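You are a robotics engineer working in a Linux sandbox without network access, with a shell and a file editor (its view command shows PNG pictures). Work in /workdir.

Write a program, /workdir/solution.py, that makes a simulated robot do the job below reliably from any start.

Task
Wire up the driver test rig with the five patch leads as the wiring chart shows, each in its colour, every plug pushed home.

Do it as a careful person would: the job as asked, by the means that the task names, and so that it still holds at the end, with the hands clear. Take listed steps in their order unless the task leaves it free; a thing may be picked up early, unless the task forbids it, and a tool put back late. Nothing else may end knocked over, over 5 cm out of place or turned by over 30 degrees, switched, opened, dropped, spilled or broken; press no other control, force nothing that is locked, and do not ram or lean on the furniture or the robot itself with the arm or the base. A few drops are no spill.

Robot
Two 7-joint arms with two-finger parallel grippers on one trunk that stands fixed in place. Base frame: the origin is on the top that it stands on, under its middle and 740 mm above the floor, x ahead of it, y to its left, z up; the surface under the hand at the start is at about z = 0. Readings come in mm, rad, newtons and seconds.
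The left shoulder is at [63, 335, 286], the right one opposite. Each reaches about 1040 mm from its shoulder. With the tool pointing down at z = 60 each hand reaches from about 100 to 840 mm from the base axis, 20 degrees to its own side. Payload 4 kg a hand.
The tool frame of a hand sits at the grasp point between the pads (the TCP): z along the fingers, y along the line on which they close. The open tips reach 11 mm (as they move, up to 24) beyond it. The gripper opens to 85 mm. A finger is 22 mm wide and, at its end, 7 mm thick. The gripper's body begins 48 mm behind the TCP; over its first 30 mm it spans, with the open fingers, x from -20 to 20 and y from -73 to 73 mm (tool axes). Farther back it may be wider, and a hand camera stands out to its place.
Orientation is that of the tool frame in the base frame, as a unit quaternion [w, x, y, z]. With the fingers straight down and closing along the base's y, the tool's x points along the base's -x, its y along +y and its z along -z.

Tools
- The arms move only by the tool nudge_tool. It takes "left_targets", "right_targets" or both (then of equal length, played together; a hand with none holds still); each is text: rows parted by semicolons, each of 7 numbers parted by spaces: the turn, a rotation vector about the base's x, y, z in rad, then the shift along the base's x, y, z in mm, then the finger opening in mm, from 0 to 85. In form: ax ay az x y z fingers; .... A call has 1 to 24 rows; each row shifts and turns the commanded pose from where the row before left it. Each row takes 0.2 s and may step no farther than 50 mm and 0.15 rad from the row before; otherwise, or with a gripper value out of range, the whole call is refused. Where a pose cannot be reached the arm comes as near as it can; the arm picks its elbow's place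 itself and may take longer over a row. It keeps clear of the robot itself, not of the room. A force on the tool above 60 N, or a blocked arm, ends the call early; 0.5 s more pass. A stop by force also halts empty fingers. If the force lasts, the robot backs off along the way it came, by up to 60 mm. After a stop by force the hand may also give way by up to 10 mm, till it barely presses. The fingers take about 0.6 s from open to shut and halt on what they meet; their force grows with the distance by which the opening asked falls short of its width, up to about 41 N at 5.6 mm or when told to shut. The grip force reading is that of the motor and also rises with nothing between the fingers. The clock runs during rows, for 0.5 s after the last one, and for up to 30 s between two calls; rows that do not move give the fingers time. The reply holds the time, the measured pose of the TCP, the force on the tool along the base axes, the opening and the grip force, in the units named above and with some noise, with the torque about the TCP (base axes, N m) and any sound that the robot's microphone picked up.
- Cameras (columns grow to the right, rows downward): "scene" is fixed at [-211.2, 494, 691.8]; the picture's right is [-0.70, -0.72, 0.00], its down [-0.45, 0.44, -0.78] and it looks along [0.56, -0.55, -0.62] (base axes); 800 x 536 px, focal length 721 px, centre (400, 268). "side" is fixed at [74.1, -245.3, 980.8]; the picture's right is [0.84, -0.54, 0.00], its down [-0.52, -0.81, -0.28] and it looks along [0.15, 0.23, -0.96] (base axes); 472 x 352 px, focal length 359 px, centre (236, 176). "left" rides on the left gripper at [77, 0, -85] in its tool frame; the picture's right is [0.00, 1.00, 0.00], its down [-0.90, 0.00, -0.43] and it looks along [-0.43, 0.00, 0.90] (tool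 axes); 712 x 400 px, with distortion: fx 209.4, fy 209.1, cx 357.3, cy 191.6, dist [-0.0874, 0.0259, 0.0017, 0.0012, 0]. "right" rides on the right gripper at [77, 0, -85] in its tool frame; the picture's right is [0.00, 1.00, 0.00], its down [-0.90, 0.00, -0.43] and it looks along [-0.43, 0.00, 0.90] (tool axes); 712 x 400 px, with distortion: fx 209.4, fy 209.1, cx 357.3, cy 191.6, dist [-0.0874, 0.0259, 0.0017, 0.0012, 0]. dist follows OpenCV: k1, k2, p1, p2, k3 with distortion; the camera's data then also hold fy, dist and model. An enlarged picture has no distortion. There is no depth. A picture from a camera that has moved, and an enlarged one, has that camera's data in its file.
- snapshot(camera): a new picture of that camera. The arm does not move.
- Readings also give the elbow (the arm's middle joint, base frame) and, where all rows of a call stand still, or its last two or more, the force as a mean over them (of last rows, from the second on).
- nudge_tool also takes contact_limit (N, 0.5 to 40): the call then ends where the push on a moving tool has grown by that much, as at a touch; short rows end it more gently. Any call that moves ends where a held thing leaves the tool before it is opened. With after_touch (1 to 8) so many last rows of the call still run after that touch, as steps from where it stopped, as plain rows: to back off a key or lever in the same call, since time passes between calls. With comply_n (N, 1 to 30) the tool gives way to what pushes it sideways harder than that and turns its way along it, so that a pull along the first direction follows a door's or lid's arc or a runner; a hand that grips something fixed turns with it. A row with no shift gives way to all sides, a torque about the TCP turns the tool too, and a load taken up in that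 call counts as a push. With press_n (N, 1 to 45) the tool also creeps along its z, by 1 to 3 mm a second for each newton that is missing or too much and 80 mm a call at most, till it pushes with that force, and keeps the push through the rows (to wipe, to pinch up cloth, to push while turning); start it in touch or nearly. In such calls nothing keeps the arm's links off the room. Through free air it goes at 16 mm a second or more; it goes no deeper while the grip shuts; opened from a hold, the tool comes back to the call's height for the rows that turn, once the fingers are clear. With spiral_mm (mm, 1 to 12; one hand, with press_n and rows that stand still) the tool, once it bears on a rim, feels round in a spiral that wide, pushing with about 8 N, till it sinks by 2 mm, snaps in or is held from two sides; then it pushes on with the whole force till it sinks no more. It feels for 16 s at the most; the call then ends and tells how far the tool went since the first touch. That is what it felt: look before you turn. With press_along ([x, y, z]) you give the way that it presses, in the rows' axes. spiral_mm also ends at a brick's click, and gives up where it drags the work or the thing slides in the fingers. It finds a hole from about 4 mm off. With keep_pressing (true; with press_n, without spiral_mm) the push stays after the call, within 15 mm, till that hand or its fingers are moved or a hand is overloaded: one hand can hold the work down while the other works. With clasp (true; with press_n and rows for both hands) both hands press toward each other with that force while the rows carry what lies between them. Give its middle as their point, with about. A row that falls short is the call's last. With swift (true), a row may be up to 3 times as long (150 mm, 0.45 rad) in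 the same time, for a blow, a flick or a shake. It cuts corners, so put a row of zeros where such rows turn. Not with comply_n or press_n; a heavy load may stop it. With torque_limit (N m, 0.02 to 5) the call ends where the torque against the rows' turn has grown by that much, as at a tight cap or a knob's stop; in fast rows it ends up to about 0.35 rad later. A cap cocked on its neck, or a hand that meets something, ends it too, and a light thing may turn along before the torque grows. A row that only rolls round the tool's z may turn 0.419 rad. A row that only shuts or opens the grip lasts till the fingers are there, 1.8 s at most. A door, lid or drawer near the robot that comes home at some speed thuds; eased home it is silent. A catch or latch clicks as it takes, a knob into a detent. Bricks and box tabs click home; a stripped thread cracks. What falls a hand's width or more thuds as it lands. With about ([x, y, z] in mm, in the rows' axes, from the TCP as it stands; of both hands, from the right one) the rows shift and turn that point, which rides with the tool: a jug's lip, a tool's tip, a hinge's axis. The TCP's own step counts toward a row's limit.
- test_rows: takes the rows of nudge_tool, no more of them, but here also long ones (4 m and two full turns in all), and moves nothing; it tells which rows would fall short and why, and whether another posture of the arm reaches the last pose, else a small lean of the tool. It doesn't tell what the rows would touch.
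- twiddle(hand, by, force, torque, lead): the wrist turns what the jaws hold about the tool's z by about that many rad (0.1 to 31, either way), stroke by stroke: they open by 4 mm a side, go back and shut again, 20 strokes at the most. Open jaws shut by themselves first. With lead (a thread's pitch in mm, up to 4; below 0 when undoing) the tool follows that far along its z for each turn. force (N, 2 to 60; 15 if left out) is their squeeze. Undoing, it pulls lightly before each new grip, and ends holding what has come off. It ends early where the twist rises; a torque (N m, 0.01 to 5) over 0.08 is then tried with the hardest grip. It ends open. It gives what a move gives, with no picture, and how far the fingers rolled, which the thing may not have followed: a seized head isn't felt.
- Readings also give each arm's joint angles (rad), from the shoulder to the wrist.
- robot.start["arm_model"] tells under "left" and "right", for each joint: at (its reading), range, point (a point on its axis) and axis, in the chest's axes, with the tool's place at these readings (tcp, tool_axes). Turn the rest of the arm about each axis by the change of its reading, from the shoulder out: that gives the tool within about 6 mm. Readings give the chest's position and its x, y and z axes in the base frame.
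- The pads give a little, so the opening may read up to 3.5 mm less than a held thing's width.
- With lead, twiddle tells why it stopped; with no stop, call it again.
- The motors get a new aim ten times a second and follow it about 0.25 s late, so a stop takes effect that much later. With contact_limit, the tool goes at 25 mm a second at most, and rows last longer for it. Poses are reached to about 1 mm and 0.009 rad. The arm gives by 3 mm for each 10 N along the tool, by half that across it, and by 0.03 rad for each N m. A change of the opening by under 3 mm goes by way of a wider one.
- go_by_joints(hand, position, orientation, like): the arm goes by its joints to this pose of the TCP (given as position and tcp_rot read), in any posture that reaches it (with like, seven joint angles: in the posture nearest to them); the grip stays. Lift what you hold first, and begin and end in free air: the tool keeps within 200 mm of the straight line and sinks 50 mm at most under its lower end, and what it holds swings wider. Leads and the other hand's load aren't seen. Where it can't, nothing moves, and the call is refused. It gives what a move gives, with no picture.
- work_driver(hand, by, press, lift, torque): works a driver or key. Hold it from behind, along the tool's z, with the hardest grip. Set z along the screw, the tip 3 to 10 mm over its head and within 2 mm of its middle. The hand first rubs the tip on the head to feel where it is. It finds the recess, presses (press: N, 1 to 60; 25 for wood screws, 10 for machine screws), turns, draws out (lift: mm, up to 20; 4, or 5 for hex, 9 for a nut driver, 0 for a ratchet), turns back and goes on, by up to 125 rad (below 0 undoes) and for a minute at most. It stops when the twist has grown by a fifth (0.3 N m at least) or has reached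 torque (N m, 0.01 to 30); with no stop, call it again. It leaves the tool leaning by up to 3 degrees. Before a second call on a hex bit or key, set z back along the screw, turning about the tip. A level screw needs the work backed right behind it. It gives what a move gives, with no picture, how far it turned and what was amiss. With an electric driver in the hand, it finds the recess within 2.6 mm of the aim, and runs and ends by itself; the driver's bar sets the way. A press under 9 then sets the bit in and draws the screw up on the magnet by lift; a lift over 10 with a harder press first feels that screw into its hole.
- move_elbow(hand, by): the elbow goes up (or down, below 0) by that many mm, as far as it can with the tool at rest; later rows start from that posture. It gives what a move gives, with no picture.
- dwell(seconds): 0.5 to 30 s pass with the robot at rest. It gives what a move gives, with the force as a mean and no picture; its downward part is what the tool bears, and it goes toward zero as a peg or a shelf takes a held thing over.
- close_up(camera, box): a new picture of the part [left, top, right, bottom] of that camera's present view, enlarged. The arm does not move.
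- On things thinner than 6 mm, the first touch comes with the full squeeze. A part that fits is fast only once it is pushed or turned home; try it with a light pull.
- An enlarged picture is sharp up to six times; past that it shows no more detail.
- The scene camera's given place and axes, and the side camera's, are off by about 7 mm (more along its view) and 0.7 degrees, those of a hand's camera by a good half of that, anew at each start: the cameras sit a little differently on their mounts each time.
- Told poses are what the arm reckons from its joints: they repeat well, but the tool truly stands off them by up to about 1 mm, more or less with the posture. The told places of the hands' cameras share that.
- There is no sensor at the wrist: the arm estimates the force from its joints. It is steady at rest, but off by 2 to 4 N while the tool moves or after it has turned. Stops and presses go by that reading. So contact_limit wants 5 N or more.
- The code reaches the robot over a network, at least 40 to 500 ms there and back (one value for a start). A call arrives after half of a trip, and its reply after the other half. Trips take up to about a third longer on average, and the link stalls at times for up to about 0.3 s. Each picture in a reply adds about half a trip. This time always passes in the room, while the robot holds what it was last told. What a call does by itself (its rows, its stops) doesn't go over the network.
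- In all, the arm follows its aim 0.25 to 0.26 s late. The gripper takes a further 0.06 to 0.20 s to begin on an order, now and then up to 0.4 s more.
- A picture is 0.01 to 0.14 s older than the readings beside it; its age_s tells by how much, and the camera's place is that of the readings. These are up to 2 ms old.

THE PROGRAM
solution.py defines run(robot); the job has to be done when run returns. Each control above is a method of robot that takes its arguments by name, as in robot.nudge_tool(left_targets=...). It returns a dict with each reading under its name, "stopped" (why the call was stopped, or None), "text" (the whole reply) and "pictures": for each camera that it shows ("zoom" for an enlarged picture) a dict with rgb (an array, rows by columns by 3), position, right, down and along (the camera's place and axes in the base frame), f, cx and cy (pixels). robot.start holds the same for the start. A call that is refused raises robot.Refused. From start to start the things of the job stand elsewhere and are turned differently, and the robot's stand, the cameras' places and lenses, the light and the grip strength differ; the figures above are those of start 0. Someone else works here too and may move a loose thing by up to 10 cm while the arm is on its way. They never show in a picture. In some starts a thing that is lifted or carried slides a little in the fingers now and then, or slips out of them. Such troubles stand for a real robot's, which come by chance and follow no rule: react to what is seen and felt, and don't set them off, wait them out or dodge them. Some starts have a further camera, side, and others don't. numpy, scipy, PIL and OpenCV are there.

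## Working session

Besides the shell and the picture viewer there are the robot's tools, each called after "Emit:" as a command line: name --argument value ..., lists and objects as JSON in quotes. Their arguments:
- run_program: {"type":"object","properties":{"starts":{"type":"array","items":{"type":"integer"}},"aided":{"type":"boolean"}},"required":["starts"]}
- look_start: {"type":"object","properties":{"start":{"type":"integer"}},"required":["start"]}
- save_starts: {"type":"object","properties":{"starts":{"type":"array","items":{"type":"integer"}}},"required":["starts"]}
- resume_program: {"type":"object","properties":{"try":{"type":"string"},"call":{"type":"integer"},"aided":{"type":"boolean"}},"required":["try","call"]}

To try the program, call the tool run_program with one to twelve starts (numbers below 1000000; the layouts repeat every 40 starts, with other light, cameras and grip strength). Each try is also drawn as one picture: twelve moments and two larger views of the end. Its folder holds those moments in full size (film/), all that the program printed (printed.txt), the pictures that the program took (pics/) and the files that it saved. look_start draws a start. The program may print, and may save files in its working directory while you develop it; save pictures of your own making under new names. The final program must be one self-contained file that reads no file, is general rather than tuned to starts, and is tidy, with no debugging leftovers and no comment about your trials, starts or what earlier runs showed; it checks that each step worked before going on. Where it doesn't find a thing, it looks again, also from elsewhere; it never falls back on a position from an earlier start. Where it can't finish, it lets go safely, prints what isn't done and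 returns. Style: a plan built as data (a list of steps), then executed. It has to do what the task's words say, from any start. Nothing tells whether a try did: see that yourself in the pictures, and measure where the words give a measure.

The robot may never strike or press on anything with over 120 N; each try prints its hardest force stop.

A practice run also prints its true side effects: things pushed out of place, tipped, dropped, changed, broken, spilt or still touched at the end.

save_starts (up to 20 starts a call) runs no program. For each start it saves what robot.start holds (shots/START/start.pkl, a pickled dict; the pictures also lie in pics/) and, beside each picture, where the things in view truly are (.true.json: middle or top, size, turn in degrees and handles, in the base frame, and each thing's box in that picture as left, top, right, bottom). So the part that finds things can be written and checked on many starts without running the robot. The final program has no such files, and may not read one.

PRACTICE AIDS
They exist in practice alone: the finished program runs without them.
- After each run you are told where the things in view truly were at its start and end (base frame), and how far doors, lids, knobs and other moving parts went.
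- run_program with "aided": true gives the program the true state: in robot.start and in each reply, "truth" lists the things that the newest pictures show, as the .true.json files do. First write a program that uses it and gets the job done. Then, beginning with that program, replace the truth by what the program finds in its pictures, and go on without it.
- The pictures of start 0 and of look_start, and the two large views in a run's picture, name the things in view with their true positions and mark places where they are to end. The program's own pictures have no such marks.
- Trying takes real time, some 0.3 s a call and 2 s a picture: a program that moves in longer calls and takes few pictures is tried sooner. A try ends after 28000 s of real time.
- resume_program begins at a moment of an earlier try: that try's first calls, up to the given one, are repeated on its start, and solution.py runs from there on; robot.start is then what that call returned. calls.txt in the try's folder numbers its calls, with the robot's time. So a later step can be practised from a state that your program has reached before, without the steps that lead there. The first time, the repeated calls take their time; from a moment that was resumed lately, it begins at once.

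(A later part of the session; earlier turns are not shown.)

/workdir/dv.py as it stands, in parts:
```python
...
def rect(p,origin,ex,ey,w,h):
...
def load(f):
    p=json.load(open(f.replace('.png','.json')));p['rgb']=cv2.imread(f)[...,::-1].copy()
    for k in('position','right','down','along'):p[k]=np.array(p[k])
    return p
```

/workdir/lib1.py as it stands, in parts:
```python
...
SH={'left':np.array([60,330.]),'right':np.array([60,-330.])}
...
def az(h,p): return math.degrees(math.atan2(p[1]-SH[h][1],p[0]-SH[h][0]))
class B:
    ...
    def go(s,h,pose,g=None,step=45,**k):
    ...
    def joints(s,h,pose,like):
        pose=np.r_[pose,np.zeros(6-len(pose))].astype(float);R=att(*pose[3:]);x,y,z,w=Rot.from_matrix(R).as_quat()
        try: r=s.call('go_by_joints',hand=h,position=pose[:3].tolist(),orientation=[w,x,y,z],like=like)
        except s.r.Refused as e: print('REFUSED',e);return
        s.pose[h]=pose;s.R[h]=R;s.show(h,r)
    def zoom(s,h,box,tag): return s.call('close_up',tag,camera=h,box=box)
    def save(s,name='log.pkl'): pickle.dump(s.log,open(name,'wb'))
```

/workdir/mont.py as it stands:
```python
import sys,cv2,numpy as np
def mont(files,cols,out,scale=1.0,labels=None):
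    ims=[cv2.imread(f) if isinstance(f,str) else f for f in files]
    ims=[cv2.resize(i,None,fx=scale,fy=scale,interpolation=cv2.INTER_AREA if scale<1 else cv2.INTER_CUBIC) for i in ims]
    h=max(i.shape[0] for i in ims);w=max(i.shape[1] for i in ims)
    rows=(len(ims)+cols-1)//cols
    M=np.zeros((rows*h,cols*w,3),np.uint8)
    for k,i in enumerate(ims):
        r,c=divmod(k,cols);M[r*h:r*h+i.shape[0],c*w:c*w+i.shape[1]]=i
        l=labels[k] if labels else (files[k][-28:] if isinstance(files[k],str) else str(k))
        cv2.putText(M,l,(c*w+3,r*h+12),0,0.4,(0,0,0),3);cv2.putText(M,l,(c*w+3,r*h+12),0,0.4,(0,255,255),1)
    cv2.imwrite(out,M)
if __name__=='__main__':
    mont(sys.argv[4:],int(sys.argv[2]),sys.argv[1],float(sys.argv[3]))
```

```bash
cd /workdir; cut -c1-260 runs/006_start0/printed.txt; echo; cut -c1-260 runs/006_start14/printed.txt | head -20
```

```text
r t 15.6 want [ 400. -357.  330.   45.    0.    0.] u 50 err [ 0.2  0.3 -0.3] 0.005 F [-1.2, 2.0, 0.3] gap 85.1 q [-0.3   0.09 -0.24  1.69  0.03  1.36 -2.3 ] el [  94. -346.  705.] None []
l t 17.3 want [265.  33. 330.   0.  -3.   0.] u 55 err [-0.3  0.  -0.1] 0.007 F [0.1, -1.8, -0.3] gap 85.1 q [ 0.7   0.16 -0.27  1.62  0.    1.4   2.17] el [113. 293. 702.] None []
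l t 22.7 want [341.  93. 140.   0.  30.   0.] u 40 err [ 0.2 -0.4  0. ] 0.005 F [-0.5, 2.0, 0.8] gap 85.1 q [1.33 0.3  0.32 2.37 1.06 0.4  1.13] el [ 96. 207. 687.] None []
l t 26.1 want [411. -77. 200.   0.  56.   0.] u 49 err [-0.2 -0.6  0.3] 0.008 F [-0.1, 2.7, 0.2] gap 85.1 q [1.61 0.62 0.39 1.93 1.22 0.77 0.83] el [ 56.  82. 626.] None []
l t 30.6 want [346.  13. 150.   0.   0.   0.] u 48 err [0.2 0.4 0.9] 0.008 F [-0.8, -0.3, -2.3] gap 85.1 q [ 0.53  0.5  -0.44  1.81  0.27  0.88  2.05] el [235. 234. 657.] None []
l t 32.9 want [396. 283.  70.   0.   0.   0.] u 8 err [-0.3  1.5  0.2] 0.007 F [0.9, 0.5, -0.1] gap 85.1 q [-0.15  0.52 -0.37  2.18  0.37  0.5   2.64] el [262. 366. 653.] None []
l t 34.6 want [396. 283.  70. -30.   0.   0.] u -22 err [-0.7  0.5  0.9] 0.004 F [-0.2, -0.7, 1.2] gap 85.1 q [-0.34  0.58 -0.64  2.17  0.64  0.58  2.89] el [272. 411. 640.] None []
l t 37.1 want [250. 100.  70. -90.   0.   0.] u -40 err [-0.4  0.2 -0.1] 0.004 F [-0.9, 0.7, 1.4] gap 85.1 q [ 0.19  0.66 -0.97  2.29  0.95  0.68  2.84] el [310. 290. 622.] None []
l t 44.8 want [250. 100.  70. 130.   0.   0.] u 180 err [-0.1  0.2  0.3] 0.006 F [0.2, -1.5, -3.0] gap 85.1 q [ 0.95  0.43  0.09  2.31 -0.09  0.41  0.09] el [166. 192. 669.] None []
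l t 46.1 want [170. 110.  70. 130.   0.   0.] u 193 err [0.3 0.5 0. ] 0.006 F [1.3, -1.6, -2.4] gap 85.1 q [ 1.18  0.36  0.1   2.47 -0.1   0.31 -0.12] el [121. 193. 679.] None []
l t 48.2 want [140.  30.  70.  90.   0.   0.] u 165 err [-0.6 -0.1  0.5] 0.003 F [-1.1, -0.5, -2.7] gap 85.1 q [ 1.24  0.44 -0.09  2.27  0.09  0.43  0.17] el [124. 161. 666.] None []
l t 51.6 want [ 396. -202.   70.    0.    0.    0.] u 58 err [-0.9  0.5 -0.6] 0.008 F [-0.3, -0.9, -1.4] gap 85.1 q [ 0.8   1.04 -0.51  1.04  0.48  1.17  1.87] el [318.  76. 501.] None []
l t 58.5 want [300.   0.  70. 200.   0.   0.] u 254 err [1.1 1.1 0.2] 0.004 F [0.1, -1.3, -3.1] gap 85.1 q [ 1.2   0.59  0.37  1.98 -0.35  0.63 -0.95] el [152. 112. 634.] None []
l t 61.3 want [300. 150.  70. 270.   0.   0.] u 307 err [1.  1.5 0.3] 0.008 F [0.3, -2.7, -2.4] gap 85.1 q [ 1.15  0.49  0.69  2.33 -0.66  0.51 -1.5 ] el [148. 149. 655.] None []
l t 64.7 want [396. 228.  70. 360.   0.   0.] u 377 err [0.6 1.5 0.7] 0.004 F [-0.8, -0.3, -0.7] gap 85.1 q [ 1.03  0.73  1.09  2.17 -0.93  0.83 -2.48] el [214.  91. 596.] None []
l t 66.1 want [396. 153.  70. 360.   0.   0.] u 388 err [0.2 1.  0.3] 0.006 F [0.2, -0.6, 0.8] gap 85.1 q [ 1.2   0.78  1.09  2.08 -0.92  0.89 -2.71] el [176.  54. 582.] None []
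l t 71.6 want [300. 150. 120. 180.   0.   0.] u 217 err [0.1 1.9 1.1] 0.006 F [1.1, -1.2, -3.5] gap 85.1 q [ 0.94  0.29  0.38  2.26 -0.18  0.61 -0.43] el [138. 233. 688.] None []
l t 75.8 want [380. 420. 330.  60.   0.   0.] u 44 err [-0.5  2.1  0.9] 0.003 F [-0.1, -0.6, -1.3] gap 85.1 q [ 0.25  0.05  0.57  1.74 -0.03  1.36  2.42] el [ 86. 330. 706.] None []
r t 82.5 want [265. -67. 330.   0.  -3.   0.] u -52 err [-1.2 -0.5  0. ] 0.005 F [0.3, -1.4, -0.1] gap 85.1 q [ 1.87  0.86  2.1   1.73 -0.74  1.89 -2.96] el [-22. -19. 558.] None []
r t 88.0 want [ 330. -267.   70.   90.    0.    0.] u 77 err [-0.6 -0.8 -0.4] 0.003 F [0.3, 2.3, 3.1] gap 85.1 q [ 0.81  0.48  0.78  2.39 -0.73  0.51 -1.  ] el [ 203. -191.  656.] None []
r t 91.5 want [ 396. -252.   70.    0.    0.    0.] u -13 err [ 0.2 -1.7  0.1] 0.006 F [-2.1, -0.7, 0.0] gap 85.1 q [ 1.    0.76  1.16  2.19 -0.97  0.86 -2.36] el [226. -87. 587.] None []
r t 93.2 want [ 396. -127.   70.    0.    0.    0.] u -31 err [-0.9 -0.7 -0.3] 0.006 F [-0.6, 0.3, 0.6] gap 85.1 q [ 1.29  0.84  1.17  2.04 -0.98  0.97 -2.73] el [158. -27. 561.] None []
r t 95.6 want [396. -27.  70.   0.   0.   0.] u -42 err [ 0.3 -2.1 -0.5] 0.003 F [-1.2, -0.6, -0.2] gap 85.1 q [ 1.41  0.92  1.14  1.84 -0.97  1.07 -3.01] el [124.   3. 535.] None []
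r t 99.1 want [330. 150.  70.  90.   0.   0.] u 29 err [-0.1 -0.4  0.1] 0.003 F [-0.7, 2.6, 1.3] gap 85.1 q [ 1.49  0.93  0.81  1.46 -0.72  1.07 -2.1 ] el [ 96.   8. 535.] None []
r t 102.2 want [150. 150.  90. 170.   0.   0.] u 91 err [-0.6 -2.1  0.1] 0.007 F [-0.5, 3.6, 1.8] gap 85.1 q [ 1.7   0.7   0.5   1.69 -0.42  0.86 -1.19] el [ 31. -58. 606.] None []
r t 104.7 want [220. 300.  90. 170.   0.   0.] u 94 err [-0.5 -0.7 -0.1] 0.005 F [0.5, 3.6, 1.4] gap 85.1 q [ 1.5   1.03  0.47  0.95 -0.42  1.25 -1.27] el [ 91.  30. 501.] None []
r t 108.5 want [300.   0.  70. 270.   0.   0.] u 216 err [-0.2 -0.8  0.4] 0.005 F [-0.7, 3.2, 0.7] gap 85.1 q [ 0.94  0.57  0.01  1.96 -0.01  0.6   0.65] el [ 199. -148.  639.] None []
r t 111.8 want [396.  93.  70. 360.   0.   0.] u 308 err [ 0.2 -0.7  0.2] 0.003 F [-2.2, -0.8, 0.1] gap 85.1 q [ 0.66  0.84 -0.42  1.46  0.39  0.92  1.96] el [ 309. -143.  569.] None []
r t 114.5 want [ 396. -127.   70.  360.    0.    0.] u 329 err [ 0.9 -0.1 -0.3] 0.002 F [-1.7, 0.6, 0.4] gap 85.1 q [ 0.23  0.61 -0.44  2.    0.43  0.62  2.2 ] el [ 293. -282.  633.] None []
r t 116.0 want [ 396. -252.   70.  360.    0.    0.] u 347 err [-0.1 -0.5 -0.2] 0.004 F [-0.7, 1.1, -0.3] gap 85.1 q [-0.12  0.54 -0.45  2.15  0.45  0.54  2.47] el [ 272. -361.  648.] None []

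r t 15.8 want [ 400. -256.  330.   45.    0.    0.] u 33 err [0.  0.2 0.1] 0.006 F [2.7, 1.3, -0.3] gap 85.3 q [ 0.21  0.1  -0.    1.68 -0.    1.36 -2.56] el [ 101. -327.  705.] None ['head pan, tilt: [0.188, 1.093]']
l t 17.5 want [265. 134. 330.   0.  -3.   0.] u 44 err [-0.4 -0.5  0.2] 0.005 F [-0.1, 1.3, 0.3] gap 85.3 q [-0.67  0.29 -1.7   1.79  0.25  1.42  2.06] el [142. 411. 691.] None ['head pan, tilt: [0.188, 1.093]']
l t 22.3 want [291. 194. 140.   0.  30.   0.] u 30 err [-2.8 -8.4 25.7] 0.082 F [-0.3, -0.8, 0.7] gap 85.3 q [-0.82 -0.15 -1.59  2.53  0.51  0.34  1.89] el [  4. 288. 701.] None ['head pan, tilt: [0.188, 1.093]']
l t 24.9 want [361.  24. 200.   0.  56.   0.] u 45 err [-2.7 -8.1 25.2] 0.076 F [0.9, -0.3, 0.7] gap 85.3 q [-0.92 -0.72 -1.83  2.17  0.36  0.33  1.67] el [-121.  113.  599.] None ['head pan, tilt: [0.188, 1.093]']
l t 28.3 want [296. 114. 150.   0.   0.   0.] u 42 err [-3.4 -8.4 26.2] 0.076 F [0.4, 1.4, 0.3] gap 85.3 q [-1.99 -0.3  -2.52  2.03 -0.26  0.95  2.77] el [ 97. 206. 687.] None ['head pan, tilt: [0.188, 1.093]']
l t 30.6 want [346. 384.  70.   0.   0.   0.] u -11 err [ -21.3 -105.9   55. ] 0.081 F [0.7, 0.4, 1.3] gap 85.3 q [-2.97 -0.27 -3.06  2.26 -0.02  0.69  3.06] el [169. 293. 691.] None ['head pan, tilt: [0.188, 1.093]']
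l t 31.6 want [346. 384.  70. -30.   0.   0.] u -41 err [ -21.6 -108.5   54.8] 0.476 F [-0.1, 0.8, -0.2] gap 85.3 q [-2.94 -0.27 -3.06  2.26  0.01  0.69  3.06] el [168. 289. 691.] None ['head pan, tilt: [0.188, 1.093]']
l t 33.7 want [250. 100.  70. -90.   0.   0.] u -40 err [ -4.3 -50.2  54.3] 0.702 F [-1.0, 0.9, -1.0] gap 85.3 q [-2.14 -0.39 -3.08  2.06  0.04  0.77  3.04] el [131. 185. 675.] None ['head pan, tilt: [0.188, 1.093]']
l t 40.9 want [250. 100.  70. 130.   0.   0.] u 180 err [ -4.  -50.9  55.3] 0.707 F [-0.9, 1.4, 2.9] gap 85.3 q [-1.32 -0.58 -1.9   2.18 -0.81  0.83  0.1 ] el [-13. 103. 633.] None ['head pan, tilt: [0.188, 1.093]']
l t 42.1 want [170. 110.  70. 130.   0.   0.] u 193 err [ -4.3 -50.2  54.8] 0.706 F [0.4, 1.2, 3.5] gap 85.3 q [-0.98 -0.54 -1.78  2.32 -0.8   0.78 -0.08] el [-75. 154. 644.] None ['head pan, tilt: [0.188, 1.093]']
l t 43.9 want [140.  30.  70.  90.   0.   0.] u 165 err [ -3.6 -50.6  54.7] 0.703 F [0.0, 1.4, 4.0] gap 85.3 q [-1.09 -0.54 -2.07  2.12 -0.74  0.8   0.34] el [-57. 141. 644.] None ['head pan, tilt: [0.188, 1.093]']
l t 47.1 want [ 346. -101.   70.    0.    0.    0.] u 56 err [ -7.2 -47.7  54.7] 0.734 F [-1.0, 1.3, 2.6] gap 85.3 q [-1.88 -0.83 -2.56  1.31 -0.52  1.2   1.8 ] el [140.  28. 568.] None ['head pan, tilt: [0.188, 1.093]']
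l t 53.8 want [300.   0.  70. 200.   0.   0.] u 254 err [ -6.7 -48.5  55.6] 0.739 F [0.3, 1.4, 3.3] gap 85.3 q [-1.37 -0.91 -1.83  1.77 -0.88  1.18 -1.31] el [-21.   3. 538.] None ['head pan, tilt: [0.188, 1.093]']
l t 56.4 want [300. 150.  70. 270.   0.   0.] u 307 err [ -6.8 -47.7  55.5] 0.739 F [0.4, -0.4, 1.9] gap 85.3 q [-1.45 -0.98 -1.54  2.08 -0.94  1.3  -2.  ] el [  8. -18. 517.] None ['head pan, tilt: [0.188, 1.093]']
l t 59.5 want [346. 329.  70. 360.   0.   0.] u 360 err [ -7.1 -48.2  55. ] 0.736 F [1.6, 0.0, -0.6] gap 85.3 q [-2.09 -1.08 -1.36  2.19 -0.98  1.49 -2.72] el [238.  -0. 477.] None ['head pan, tilt: [0.188, 1.093]']
l t 60.8 want [346. 254.  70. 360.   0.   0.] u 375 err [ -6.8 -48.4  55.2] 0.733 F [0.3, 0.9, -1.0] gap 85.3 q [-1.89 -1.14 -1.35  2.13 -1.03  1.58 -2.95] el [172. -39. 456.] None ['head pan, tilt: [0.188, 1.093]']
l t 66.2 want [300. 150. 120. 180.   0.   0.] u 217 err [ -7.3 -47.9  56.1] 0.731 F [0.2, 2.1, 3.5] gap 85.3 q [-1.34 -0.53 -1.72  2.1  -0.6   0.96 -0.8 ] el [ -3. 121. 646.] None ['head pan, tilt: [0.188, 1.093]']
l t 70.2 want [380. 420. 330.  60.   0.   0.] u 44 err [ -7.6 -47.1  55.9] 0.735 F [-0.2, 1.5, 3.4] gap 85.3 q [-0.87  0.07 -0.7   1.55 -0.03  1.58  1.53] el [ 72. 355. 706.] None ['head pan, tilt: [0.188, 1.093]']
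r t 75.0 want [265.  34. 330.   0.  -3.   0.] u -61 err [  7.2 -17.6  -1. ] 0.053 F [0.8, -0.7, 0.1] gap 85.3 q [ 1.79  0.99  2.06  1.52 -0.95  2.05 -3.06] el [ -2.  20. 511.] None ['head pan, tilt: [0.188, 1.093]']
r t 79.4 want [ 330. -166.   70.   90.    0.    0.] u 59 err [ 11.3 -12.6   9.5] 0.085 F [4.2, 13.5, 26.5] gap 85.3 q [ 1.25  0.61  1.07  2.3  -0.91  0.69 -1.02] el [ 144. -101.  629.] None ['head pan, tilt: [0.188, 1.093]']
```

```bash
cd /workdir; ls runs/006_start0/pics/*.png; python3 mont.py tmp/m.png 3 0.75 $(ls runs/006_start0/pics/*.png | sed -n 5,19p)
```

```text
runs/006_start0/pics/000_left.png
runs/006_start0/pics/000_right.png
runs/006_start0/pics/000_scene.png
runs/006_start0/pics/000_side.png
runs/006_start0/pics/001_zoom.png
runs/006_start0/pics/002_zoom.png
runs/006_start0/pics/006_left.png
runs/006_start0/pics/007_zoom.png
runs/006_start0/pics/008_zoom.png
runs/006_start0/pics/009_zoom.png
runs/006_start0/pics/012_zoom.png
runs/006_start0/pics/013_zoom.png
runs/006_start0/pics/015_zoom.png
runs/006_start0/pics/016_zoom.png
runs/006_start0/pics/017_zoom.png
runs/006_start0/pics/041_zoom.png
runs/006_start0/pics/044_zoom.png
runs/006_start0/pics/045_zoom.png
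runs/006_start0/pics/046_zoom.png
```

View /workdir/tmp/m.png

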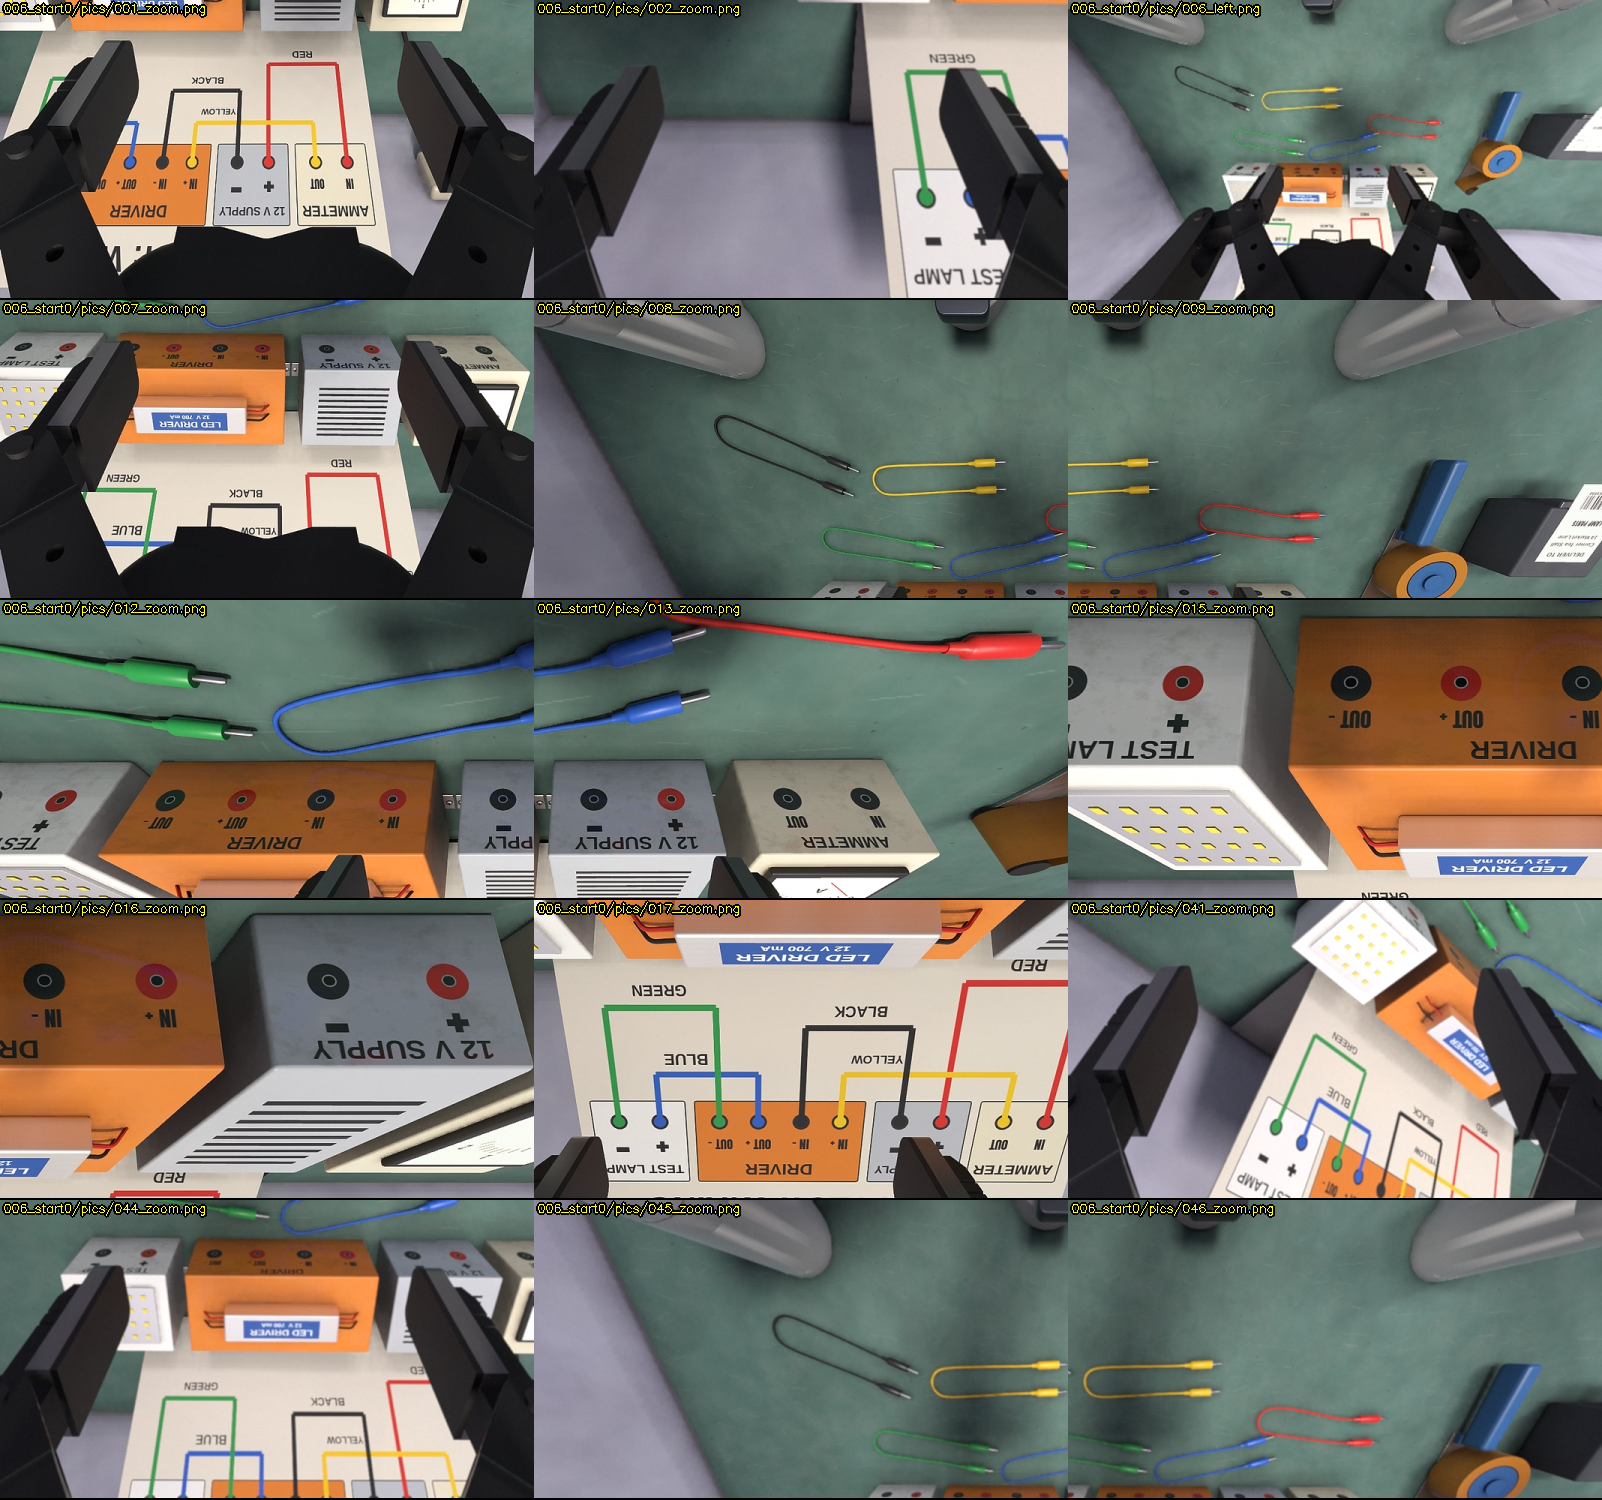

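```bash
cd /workdir; python3 - <<'E'
import pickle,numpy as np
for s in range(40):
    d=pickle.load(open(f'shots/{s}/start.pkl','rb'))
    print(s,'L',np.round(d['left_position']),np.round(d['left_joint angles'],2),'R',np.round(d['right_position']),np.round(d['right_joint angles'],2),list(d['pictures']), d.get('chest position'))
d=pickle.load(open(f'shots/14/start.pkl','rb'))
print(d.keys());print(d['text'])
for h in ('left','right'):
  for k,v in d['arm_model'][h].items(): print(h,k,v)
E
```

```text
0 L [367.  82. 381.] [ 0.55  0.2  -0.16  1.4   0.03  1.54  2.43] R [ 467. -278.  280.] [-0.7   0.66 -1.43  1.6   0.66  1.46  2.36] ['scene', 'right', 'left', 'side'] [-0.0, -0.2, 285.9]
1 L [459.  19. 378.] [ 0.68  0.48  0.04  1.01 -0.02  1.66  2.49] R [ 439. -520.  319.] [ 0.    0.3   0.65  1.51 -0.19  1.39 -2.48] ['scene', 'right', 'left', 'side'] [0.1, 0.2, 285.7]
2 L [363. 100. 385.] [ 0.36  0.18 -0.36  1.42  0.06  1.55  2.43] R [ 387. -248.  381.] [-0.87  0.38 -1.56  1.54  0.38  1.6   2.46] ['scene', 'right', 'left', 'side'] [-0.2, 0.1, 285.8]
3 L [425. 175. 372.] [-0.06  0.25 -0.61  1.41  0.14  1.52  2.6 ] R [ 491. -233.  298.] [-0.46  0.56 -1.13  1.46  0.51  1.44  2.46] ['scene', 'right', 'left', 'side'] [0.1, 0.1, 285.8]
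4 L [446. 112. 315.] [ 0.12  0.38 -0.57  1.42  0.21  1.4   2.44] R [ 408. -213.  355.] [-0.61  0.35 -1.29  1.54  0.34  1.5   2.45] ['scene', 'right', 'left', 'side'] [-0.0, -0.1, 285.9]
5 L [543. -27. 284.] [ 0.56  0.76 -0.21  0.82  0.14  1.57  2.44] R [ 398. -478.  359.] [ 0.11  0.14  0.62  1.56 -0.08  1.46 -2.62] ['scene', 'right', 'left', 'side'] [0.1, 0.0, 285.8]
6 L [459.  27. 368.] [ 0.6   0.46 -0.09  1.06  0.04  1.62  2.47] R [ 370. -273.  382.] [ 1.99 -0.45  1.26  1.64  0.43  1.64  2.4 ] ['scene', 'right', 'left', 'side'] [0.1, -0.0, 285.7]
7 L [448. 106. 304.] [ 0.1   0.41 -0.63  1.43  0.24  1.38  2.4 ] R [ 468. -276.  335.] [-0.68  0.6  -1.42  1.46  0.59  1.58  2.44] ['scene', 'right', 'left', 'side'] [-0.2, 0.1, 285.7]
8 L [458.  45. 382.] [ 0.57  0.44 -0.09  1.06  0.04  1.65  2.49] R [ 363. -282.  387.] [ 1.98 -0.49  1.19  1.64  0.46  1.68  2.37] ['scene', 'right', 'left', 'side'] [0.0, -0.0, 285.7]
9 L [481. 254. 305.] [-0.32  0.38 -0.73  1.5   0.26  1.36  2.72] R [ 443. -124.  326.] [ 0.04  0.37 -0.66  1.42  0.23  1.43  2.44] ['scene', 'right', 'left', 'side'] [0.1, 0.0, 285.7]
10 L [448. 105. 320.] [ 0.23  0.37 -0.44  1.4   0.16  1.41  2.47] R [ 476. -262.  286.] [-0.6   0.57 -1.25  1.56  0.55  1.41  2.45] ['scene', 'right', 'left', 'side'] [-0.0, -0.2, 285.9]
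11 L [542.  45. 287.] [ 0.35  0.66 -0.38  1.03  0.23  1.49  2.46] R [ 367. -278.  350.] [ 1.98 -0.48  1.25  1.75  0.46  1.56  2.37] ['scene', 'right', 'left', 'side'] [-0.0, 0.0, 285.8]
12 L [349. 141. 385.] [ 0.26  0.09 -0.35  1.52  0.03  1.54  2.53] R [ 478. -259.  310.] [-0.6   0.58 -1.29  1.49  0.56  1.49  2.44] ['scene', 'right', 'left', 'side'] [-0.0, 0.0, 285.8]
13 L [459.  18. 375.] [ 0.68  0.48  0.04  1.02 -0.02  1.65  2.49] R [ 417. -467.  368.] [ 0.41  0.22  1.    1.5  -0.19  1.52 -2.55] ['scene', 'right', 'left', 'side'] [0.2, -0.1, 285.8]
14 L [388. 247. 361.] [-0.85  0.48 -1.66  1.6   0.48  1.59  2.32] R [376. -18. 312.] [ 0.71  0.33 -0.1   1.44  0.03  1.37  2.34] ['scene', 'right', 'left', 'side'] [0.1, -0.1, 285.8]
15 L [457.  49. 365.] [ 0.47  0.44 -0.24  1.13  0.1   1.59  2.45] R [ 397. -424.  377.] [ 0.91  0.22  1.49  1.57 -0.22  1.55 -2.56] ['scene', 'right', 'left', 'side'] [-0.0, -0.2, 286.0]
16 L [539.  74. 337.] [ 0.28  0.61 -0.45  0.96  0.26  1.61  2.49] R [ 355. -292.  387.] [ 1.93 -0.52  1.13  1.67  0.47  1.7   2.35] ['scene', 'right', 'left', 'side'] [0.0, -0.1, 285.8]
17 L [449. 100. 287.] [ 0.18  0.41 -0.52  1.46  0.21  1.32  2.42] R [ 512. -449.  300.] [ 0.36  0.52  1.03  1.42 -0.44  1.45 -2.48] ['scene', 'right', 'left', 'side'] [-0.0, 0.0, 285.9]
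18 L [459. -25. 389.] [ 0.74  0.56  0.03  0.82 -0.01  1.75  2.42] R [ 431. -455.  369.] [ 0.47  0.26  1.07  1.48 -0.23  1.54 -2.55] ['scene', 'right', 'left', 'side'] [0.0, -0.0, 285.9]
19 L [433. 156. 324.] [-0.11  0.33 -0.76  1.5   0.23  1.4   2.48] R [ 452. -301.  289.] [-0.81  0.69 -1.54  1.63  0.68  1.5   2.36] ['scene', 'right', 'left', 'side'] [-0.1, -0.1, 285.9]
20 L [446. 114. 310.] [ 0.12  0.38 -0.58  1.44  0.21  1.38  2.44] R [ 409. -210.  355.] [-0.58  0.36 -1.28  1.53  0.34  1.51  2.44] ['scene', 'right', 'left', 'side'] [0.0, -0.0, 285.9]
21 L [446. 113. 280.] [ 0.07  0.42 -0.66  1.51  0.26  1.3   2.39] R [ 497. -220.  282.] [-0.4   0.57 -1.08  1.47  0.51  1.4   2.44] ['scene', 'right', 'left', 'side'] [-0.1, 0.0, 285.8]
22 L [479. 258. 317.] [-0.39  0.39 -0.82  1.47  0.29  1.4   2.7 ] R [364. -96. 376.] [ 0.37  0.18 -0.35  1.44  0.06  1.52  2.42] ['scene', 'right', 'left', 'side'] [-0.1, 0.1, 285.8]
23 L [452.  83. 327.] [ 0.32  0.4  -0.37  1.32  0.14  1.44  2.46] R [ 445. -443.  327.] [ 0.42  0.28  0.95  1.57 -0.23  1.4  -2.6 ] ['scene', 'right', 'left', 'side'] [0.1, 0.2, 285.9]
24 L [424. 179. 324.] [-0.03  0.25 -0.54  1.56  0.13  1.37  2.62] R [ 420. -188.  377.] [-0.38  0.32 -1.05  1.42  0.27  1.56  2.49] ['scene', 'right', 'left', 'side'] [0.1, -0.0, 285.8]
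25 L [352. 133. 379.] [ 0.15  0.12 -0.5   1.52  0.06  1.52  2.49] R [ 458. -293.  303.] [-0.76  0.56 -1.37  1.58  0.55  1.45  2.49] ['scene', 'right', 'left', 'side'] [-0.1, 0.2, 285.9]
26 L [357. 119. 365.] [ 0.2   0.15 -0.49  1.52  0.07  1.48  2.44] R [ 488. -240.  316.] [-0.48  0.54 -1.16  1.43  0.5   1.49  2.48] ['scene', 'right', 'left', 'side'] [-0.0, -0.2, 285.9]
27 L [447. 107. 296.] [ 0.1   0.42 -0.64  1.46  0.25  1.35  2.4 ] R [ 405. -219.  368.] [-0.64  0.34 -1.31  1.51  0.33  1.54  2.48] ['scene', 'right', 'left', 'side'] [-0.0, -0.1, 285.9]
28 L [438. 138. 287.] [ 0.04  0.36 -0.61  1.55  0.21  1.3   2.47] R [ 488. -238.  324.] [-0.49  0.55 -1.18  1.41  0.5   1.51  2.48] ['scene', 'right', 'left', 'side'] [-0.1, 0.0, 285.7]
29 L [433. 155. 281.] [-0.05  0.35 -0.67  1.6   0.22  1.27  2.48] R [ 382. -256.  373.] [ 2.12 -0.47  1.33  1.64  0.46  1.62  2.35] ['scene', 'right', 'left', 'side'] [0.1, 0.2, 285.7]
30 L [542.  32. 296.] [ 0.38  0.68 -0.39  0.96  0.24  1.54  2.44] R [ 409. -475.  351.] [ 0.31  0.19  0.87  1.57 -0.15  1.45 -2.57] ['scene', 'right', 'left', 'side'] [0.2, 0.2, 285.5]
31 L [448. 103. 286.] [ 0.16  0.41 -0.54  1.47  0.22  1.32  2.42] R [ 419. -189.  337.] [-0.38  0.32 -1.02  1.54  0.28  1.44  2.48] ['scene', 'right', 'left', 'side'] [-0.1, 0.0, 285.7]
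32 L [353. 130. 387.] [ 0.17  0.12 -0.5   1.49  0.06  1.55  2.48] R [ 467. -279.  328.] [-0.7   0.58 -1.4   1.48  0.58  1.55  2.45] ['scene', 'right', 'left', 'side'] [-0.1, -0.2, 285.8]
33 L [443. 123. 305.] [ 0.06  0.38 -0.64  1.47  0.23  1.36  2.44] R [ 473. -268.  325.] [-0.59  0.48 -1.16  1.47  0.44  1.48  2.57] ['scene', 'right', 'left', 'side'] [-0.0, 0.1, 285.8]
34 L [432. 159. 321.] [-0.28  0.42 -1.06  1.51  0.37  1.43  2.35] R [ 458. -292.  326.] [-0.76  0.57 -1.42  1.52  0.56  1.53  2.48] ['scene', 'right', 'left', 'side'] [0.1, -0.1, 285.7]
35 L [458.  44. 380.] [ 0.56  0.44 -0.1   1.06  0.04  1.64  2.49] R [ 375. -267.  355.] [ 2.08 -0.51  1.28  1.71  0.49  1.59  2.31] ['scene', 'right', 'left', 'side'] [-0.1, -0.0, 285.6]
36 L [429. 167. 343.] [-0.31  0.39 -1.07  1.47  0.34  1.48  2.39] R [ 419. -191.  342.] [-0.26  0.26 -0.82  1.53  0.19  1.43  2.57] ['scene', 'right', 'left', 'side'] [-0.1, 0.1, 285.9]
37 L [536.  89. 313.] [ 0.19  0.61 -0.55  1.08  0.3   1.53  2.47] R [ 499. -451.  342.] [ 0.39  0.48  1.1   1.35 -0.42  1.56 -2.48] ['scene', 'right', 'left', 'side'] [-0.0, 0.0, 285.8]
38 L [427. 172. 354.] [-0.    0.25 -0.54  1.46  0.13  1.47  2.61] R [ 429. -165.  290.] [-0.16  0.34 -0.79  1.61  0.25  1.29  2.47] ['scene', 'right', 'left', 'side'] [-0.1, -0.1, 285.7]
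39 L [434. 152. 336.] [-0.06  0.32 -0.71  1.46  0.21  1.44  2.5 ] R [ 479. -257.  285.] [-0.57  0.58 -1.23  1.54  0.55  1.41  2.45] ['scene', 'right', 'left', 'side'] [0.0, -0.1, 285.7]
dict_keys(['stopped', 'text', 'time', 'left_position', 'left_tcp_rot', 'left_force', 'left_torque', 'left_finger_gap', 'left_gripper_force', 'left_joint angles', 'left_elbow', 'right_position', 'right_tcp_rot', 'right_force', 'right_torque', 'right_finger_gap', 'right_gripper_force', 'right_joint angles', 'right_elbow', 'chest position', 'chest axes', 'head pan, tilt', 'pictures', 'arm_model'])
time: 0.0
left_position: [387.7, 247.2, 361.2]
left_tcp_rot: [0.0, -0.001, 1.0, -0.001]
left_force: [0.0, 0.0, 0.0]
left_torque: [0.0, 0.0, 0.0]
left_finger_gap: 85.3
left_gripper_force: 0.0
left_joint angles: [-0.846, 0.483, -1.662, 1.595, 0.482, 1.59, 2.323]
left_elbow: [177.0, 481.0, 660.9]
right_position: [375.8, -18.0, 311.6]
right_tcp_rot: [0.0, -0.001, 1.0, 0.0]
right_force: [0.0, 0.0, 0.0]
right_torque: [0.0, 0.0, 0.0]
right_finger_gap: 85.3
right_gripper_force: 0.0
right_joint angles: [0.707, 0.333, -0.099, 1.44, 0.033, 1.37, 2.335]
right_elbow: [168.2, -245.1, 684.1]
chest position: [0.1, -0.1, 285.8]
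chest axes: [[1.0, 0.0004, 0.0], [-0.0004, 1.0, 0.0], [0.0, 0.0, 1.0]]
head pan, tilt: [0.188, 1.093]
left at [-0.84683, 0.48398, -1.66208, 1.59523, 0.48136, 1.58982, 2.32373]
left range [[-3.05433, 3.05433], [-2.19911, 2.19911], [-3.05433, 3.05433], [0.03491, 2.53073], [-3.05433, 3.05433], [-2.04204, 2.04204], [-3.05433, 3.05433]]
left point [[60.0, 330.0, -128.3], [56.0, 333.6, 0.0], [116.0, 411.1, 186.3], [176.7, 480.6, 375.4], [315.3, 325.0, 382.7], [387.7, 247.7, 384.9], [387.7, 247.3, 217.5]]
left axis [[0.0, 0.0, -1.0], [-0.7492, 0.6623, 0.0], [0.3081, 0.3486, 0.8852], [0.6522, 0.6, -0.4633], [0.6849, -0.7284, 0.0208], [0.7285, 0.685, -0.0004], [0.0009, -0.0015, -1.0]]
left slides [False, False, False, False, False, False, False]
left tcp [387.8, 247.1, 75.4]
left tool_axes [[-1.0, -0.0018, -0.0009], [-0.0018, 1.0, -0.0015], [0.0009, -0.0015, -1.0]]
right at [0.70703, 0.33283, -0.09896, 1.44077, 0.03316, 1.36956, 2.3349]
right range [[-3.05433, 3.05433], [-2.19911, 2.19911], [-3.05433, 3.05433], [0.03491, 2.53073], [-3.05433, 3.05433], [-2.04204, 2.04204], [-3.05433, 3.05433]]
right point [[60.0, -330.0, -128.3], [63.5, -334.1, 0.0], [119.9, -294.3, 198.9], [167.6, -245.2, 397.9], [304.2, -93.2, 356.5], [375.9, -18.1, 335.3], [375.8, -18.0, 167.9]]
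right axis [[0.0, 0.0, 1.0], [-0.6496, 0.7602, 0.0], [-0.2484, -0.2122, -0.9451], [-0.7174, 0.6959, 0.0323], [-0.6776, -0.7078, 0.1998], [-0.7224, 0.6915, -0.0002], [-0.0001, 0.0001, 1.0]]
right slides [False, False, False, False, False, False, False]
right tcp [375.8, -18.0, 25.8]
right tool_axes [[-1.0, -0.0006, -0.0001], [-0.0006, 1.0, -0.0001], [0.0001, -0.0001, -1.0]]
```

```bash
cd /workdir; ls shots/3/pics; python3 - <<'E'
import json,glob
for t in json.load(open('shots/3/pics/000_side.true.json'))[:30] if isinstance(json.load(open('shots/3/pics/000_side.true.json')),list) else [json.load(open('shots/3/pics/000_side.true.json'))]: print(t)
E
python3 - <<'E'
import sys;sys.path.insert(0,'/workdir')
import pickle,numpy as np,cv2
from dv import *
from mont import mont
ims=[]
for s in range(0,40,2):
    d=pickle.load(open(f'/workdir/shots/{s}/start.pkl','rb'))
    ims.append(rect(d['pictures']['side'],[520,560,6],[0,-2.8,0],[-2.8,0,0],400,200))
mont(ims,4,'/workdir/tmp/m.png',1.0,[str(s) for s in range(0,40,2)])
E
```

```text
000_left.json
000_left.png
000_left.true.json
000_right.json
000_right.png
000_right.true.json
000_scene.json
000_scene.png
000_scene.true.json
000_side.json
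000_side.png
000_side.true.json
{'time_s': 0.0, 'things': [{'name': 'red patch lead', 'centre': [284.0, 242.0, 2.0], 'corners': [[217.0, 296.0, 6.0], [313.0, 178.0, 2.0], [338.0, 196.0, 2.0], [250.0, 322.0, 6.0]], 'top_z': 6.0, 'box': [167, 233, 198, 290]}, {'name': 'red banana plug', 'centre': [199.0, 319.0, 6.0], 'size': [12.0, 12.0, 59.0], 'yaw': 37.0, 'tilt': 90, 'foot_top_z': [-2.0, 13.0], 'box': [196, 285, 204, 305]}, {'name': 'red banana plug', 'centre': [233.0, 344.0, 6.0], 'size': [12.0, 12.0, 59.0], 'yaw': 37.0, 'tilt': 90, 'foot_top_z': [-2.0, 13.0], 'box': [182, 289, 190, 310]}, {'name': 'yellow patch lead', 'centre': [132.0, -152.0, 2.0], 'corners': [[100.0, -214.0, 2.0], [130.0, -222.0, 2.0], [173.0, -75.0, 6.0], [133.0, -65.0, 6.0]], 'top_z': 6.0, 'box': [253, 123, 292, 174]}, {'name': 'yellow banana plug', 'centre': [140.0, -37.0, 6.0], 'size': [12.0, 12.0, 59.0], 'yaw': -14.0, 'tilt': 90, 'foot_top_z': [-2.0, 13.0], 'box': [254, 173, 266, 191]}, {'name': 'yellow banana plug', 'centre': [180.0, -48.0, 6.0], 'size': [12.0, 12.0, 59.0], 'yaw': -14.0, 'tilt': 90, 'foot_top_z': [-2.0, 13.0], 'box': [242, 166, 254, 183]}, {'name': 'black patch lead', 'centre': [280.0, -319.0, 2.0], 'corners': [[225.0, -252.0, 6.0], [296.0, -388.0, 2.0], [324.0, -375.0, 2.0], [263.0, -234.0, 6.0]], 'top_z': 6.0, 'box': [234, 52, 256, 105]}, {'name': 'black banana plug', 'centre': [213.0, -226.0, 6.0], 'size': [12.0, 12.0, 59.0], 'yaw': 25.0, 'tilt': 90, 'foot_top_z': [-2.0, 13.0], 'box': [253, 104, 259, 124]}, {'name': 'black banana plug', 'centre': [251.0, -208.0, 6.0], 'size': [12.0, 12.0, 59.0], 'yaw': 25.0, 'tilt': 90, 'foot_top_z': [-2.0, 13.0], 'box': [239, 105, 244, 125]}, {'name': 'blue patch lead', 'centre': [328.0, 119.0, 2.0], 'corners': [[288.0, 61.0, 2.0], [317.0,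 49.0, 2.0], [372.0, 192.0, 6.0], [345.0, 203.0, 6.0]], 'top_z': 6.0, 'box': [158, 191, 201, 239]}, {'name': 'blue banana plug', 'centre': [355.0, 230.0, 6.0], 'size': [12.0, 12.0, 59.0], 'yaw': -22.0, 'tilt': 90, 'foot_top_z': [-2.0, 13.0], 'box': [152, 239, 166, 255]}, {'name': 'blue banana plug', 'centre': [382.0, 219.0, 6.0], 'size': [12.0, 12.0, 59.0], 'yaw': -19.0, 'tilt': 90, 'foot_top_z': [-2.0, 13.0], 'box': [145, 232, 159, 249]}, {'name': 'green patch lead', 'centre': [383.0, -114.0, 2.0], 'corners': [[334.0, -43.0, 6.0], [393.0, -184.0, 2.0], [422.0, -173.0, 2.0], [373.0, -28.0, 6.0]], 'top_z': 6.0, 'box': [180, 106, 198, 160]}, {'name': 'green banana plug', 'centre': [324.0, -16.0, 6.0], 'size': [12.0, 12.0, 59.0], 'yaw': 21.0, 'tilt': 90, 'foot_top_z': [-2.0, 13.0], 'box': [195, 159, 199, 179]}, {'name': 'green banana plug', 'centre': [363.0, -1.0, 6.0], 'size': [12.0, 12.0, 59.0], 'yaw': 21.0, 'tilt': 90, 'foot_top_z': [-2.0, 13.0], 'box': [181, 160, 185, 180]}, {'name': 'wiring chart', 'centre': [649.0, -10.0, 133.0], 'size': [420.0, 193.0, 265.0], 'yaw': -90.0, 'tilt': 0, 'foot_top_z': [0.0, 265.0], 'box': [6, 29, 144, 202]}]}
```

View /workdir/tmp/m.png

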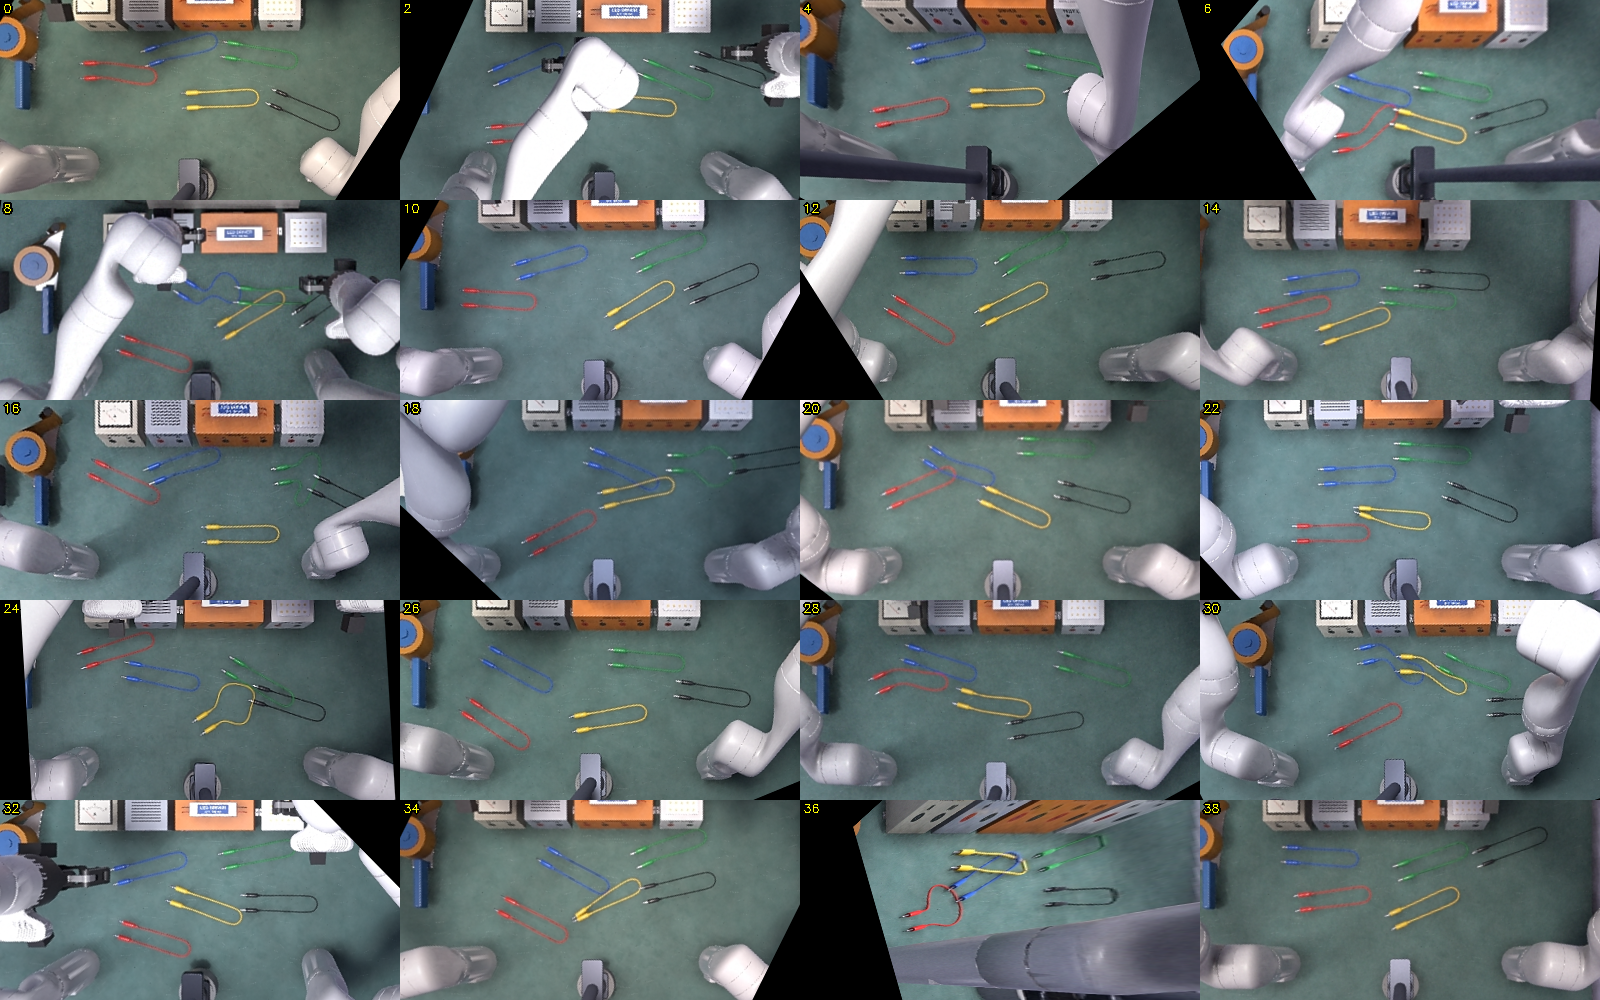

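```bash
cd /workdir; cat > e5.py <<'E'
def like(h,p):
    a=az(h,p);u=p[3]-a;s=1 if h=='right' else -1
    return [s*math.radians(a),0.25,0,1.6,0,1.3,max(-2.6,min(2.6,s*math.radians(u-180)))]
def run(robot):
    b=B(robot)
    def show(h,r):
        e=r[h+'_position']-b.pose[h][:3]
        print(h[0],r['time'],np.round(b.pose[h]),np.round(e,1),np.round(r[h+'_joint angles'],1),np.round(r[h+'_elbow']),r['stopped'])
    b.show=show
    T=robot.start['truth'];ch=[t for t in T if t['name']=='wiring chart'][0]['centre'];fx=ch[0]-213;ym=ch[1]+24
    def J(h,p): b.joints(h,p,like(h,p))
    J('right',[420,-370,320,180])
    J('left',[275,30,310,0,-3])
    b.zoom('left',[0,0,400,230],'over');r=b.zoom('left',[312,0,712,230],'over')
    plugs=[t for t in r['truth']+b.log[-2][3]['truth'] if 'plug' in t['name']]
    b.go('left',[fx-85,min(ym+130,170),130,0,25])
    b.zoom('left',[150,60,420,212],'rig');b.zoom('left',[340,60,610,212],'rig')
    b.go('left',[fx-85,ym-130,130,0,25])
    b.zoom('left',[150,60,420,212],'rig');b.zoom('left',[340,60,610,212],'rig')
    b.go('left',[fx-40,ym-24,230,0,20])
    b.zoom('left',[130,40,400,192],'rig');b.zoom('left',[312,40,582,192],'rig')
    b.go('left',[fx-10,ym-24,250,0,40])
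    b.zoom('left',[222,200,492,350],'fingers')
    b.zoom('left',[150,60,564,292],'chart')
    seen=set()
    b.go('left',[fx-100,ym,150,0,0])
    for t in plugs:
        c=np.array(t['centre']);r=np.hypot(*(c[:2]-SH['left']))
        if t['name'] in seen or not 300<r<620 or c[0]>fx-70 or c[1]<-190: continue
        seen.add(t['name']);yaw=(t['yaw']+90)%180;d=np.array([math.cos(math.radians(yaw)),math.sin(math.radians(yaw))])
        b.go('left',[*(c[:2]+25*d),125,yaw])
        b.zoom('left',[207,60,507,228],'hover')
    b.go('left',[fx-100,ym,200,45,0])
    J('left',[440,400,310,90])
    b.go('right',[fx-100,ym-130,250,360,0])
    b.go('right',[fx-85,max(ym-130,-170),130,360,25])
    b.zoom('right',[150,60,420,212],'rig');b.zoom('right',[340,60,610,212],'rig')
    b.go('right',[fx-85,ym+60,130,360,25])
    b.zoom('right',[150,60,420,212],'rig');b.zoom('right',[340,60,610,212],'rig')
    b.go('right',[fx-40,ym-24,230,360,20])
    b.zoom('right',[130,40,400,192],'rig');b.zoom('right',[312,40,582,192],'rig')
    b.go('right',[fx-10,ym-24,250,360,40])
    b.zoom('right',[222,200,492,350],'fingers')
    b.save()
E
cat lib1.py e5.py > solution.py
```

```text
(no output)
```

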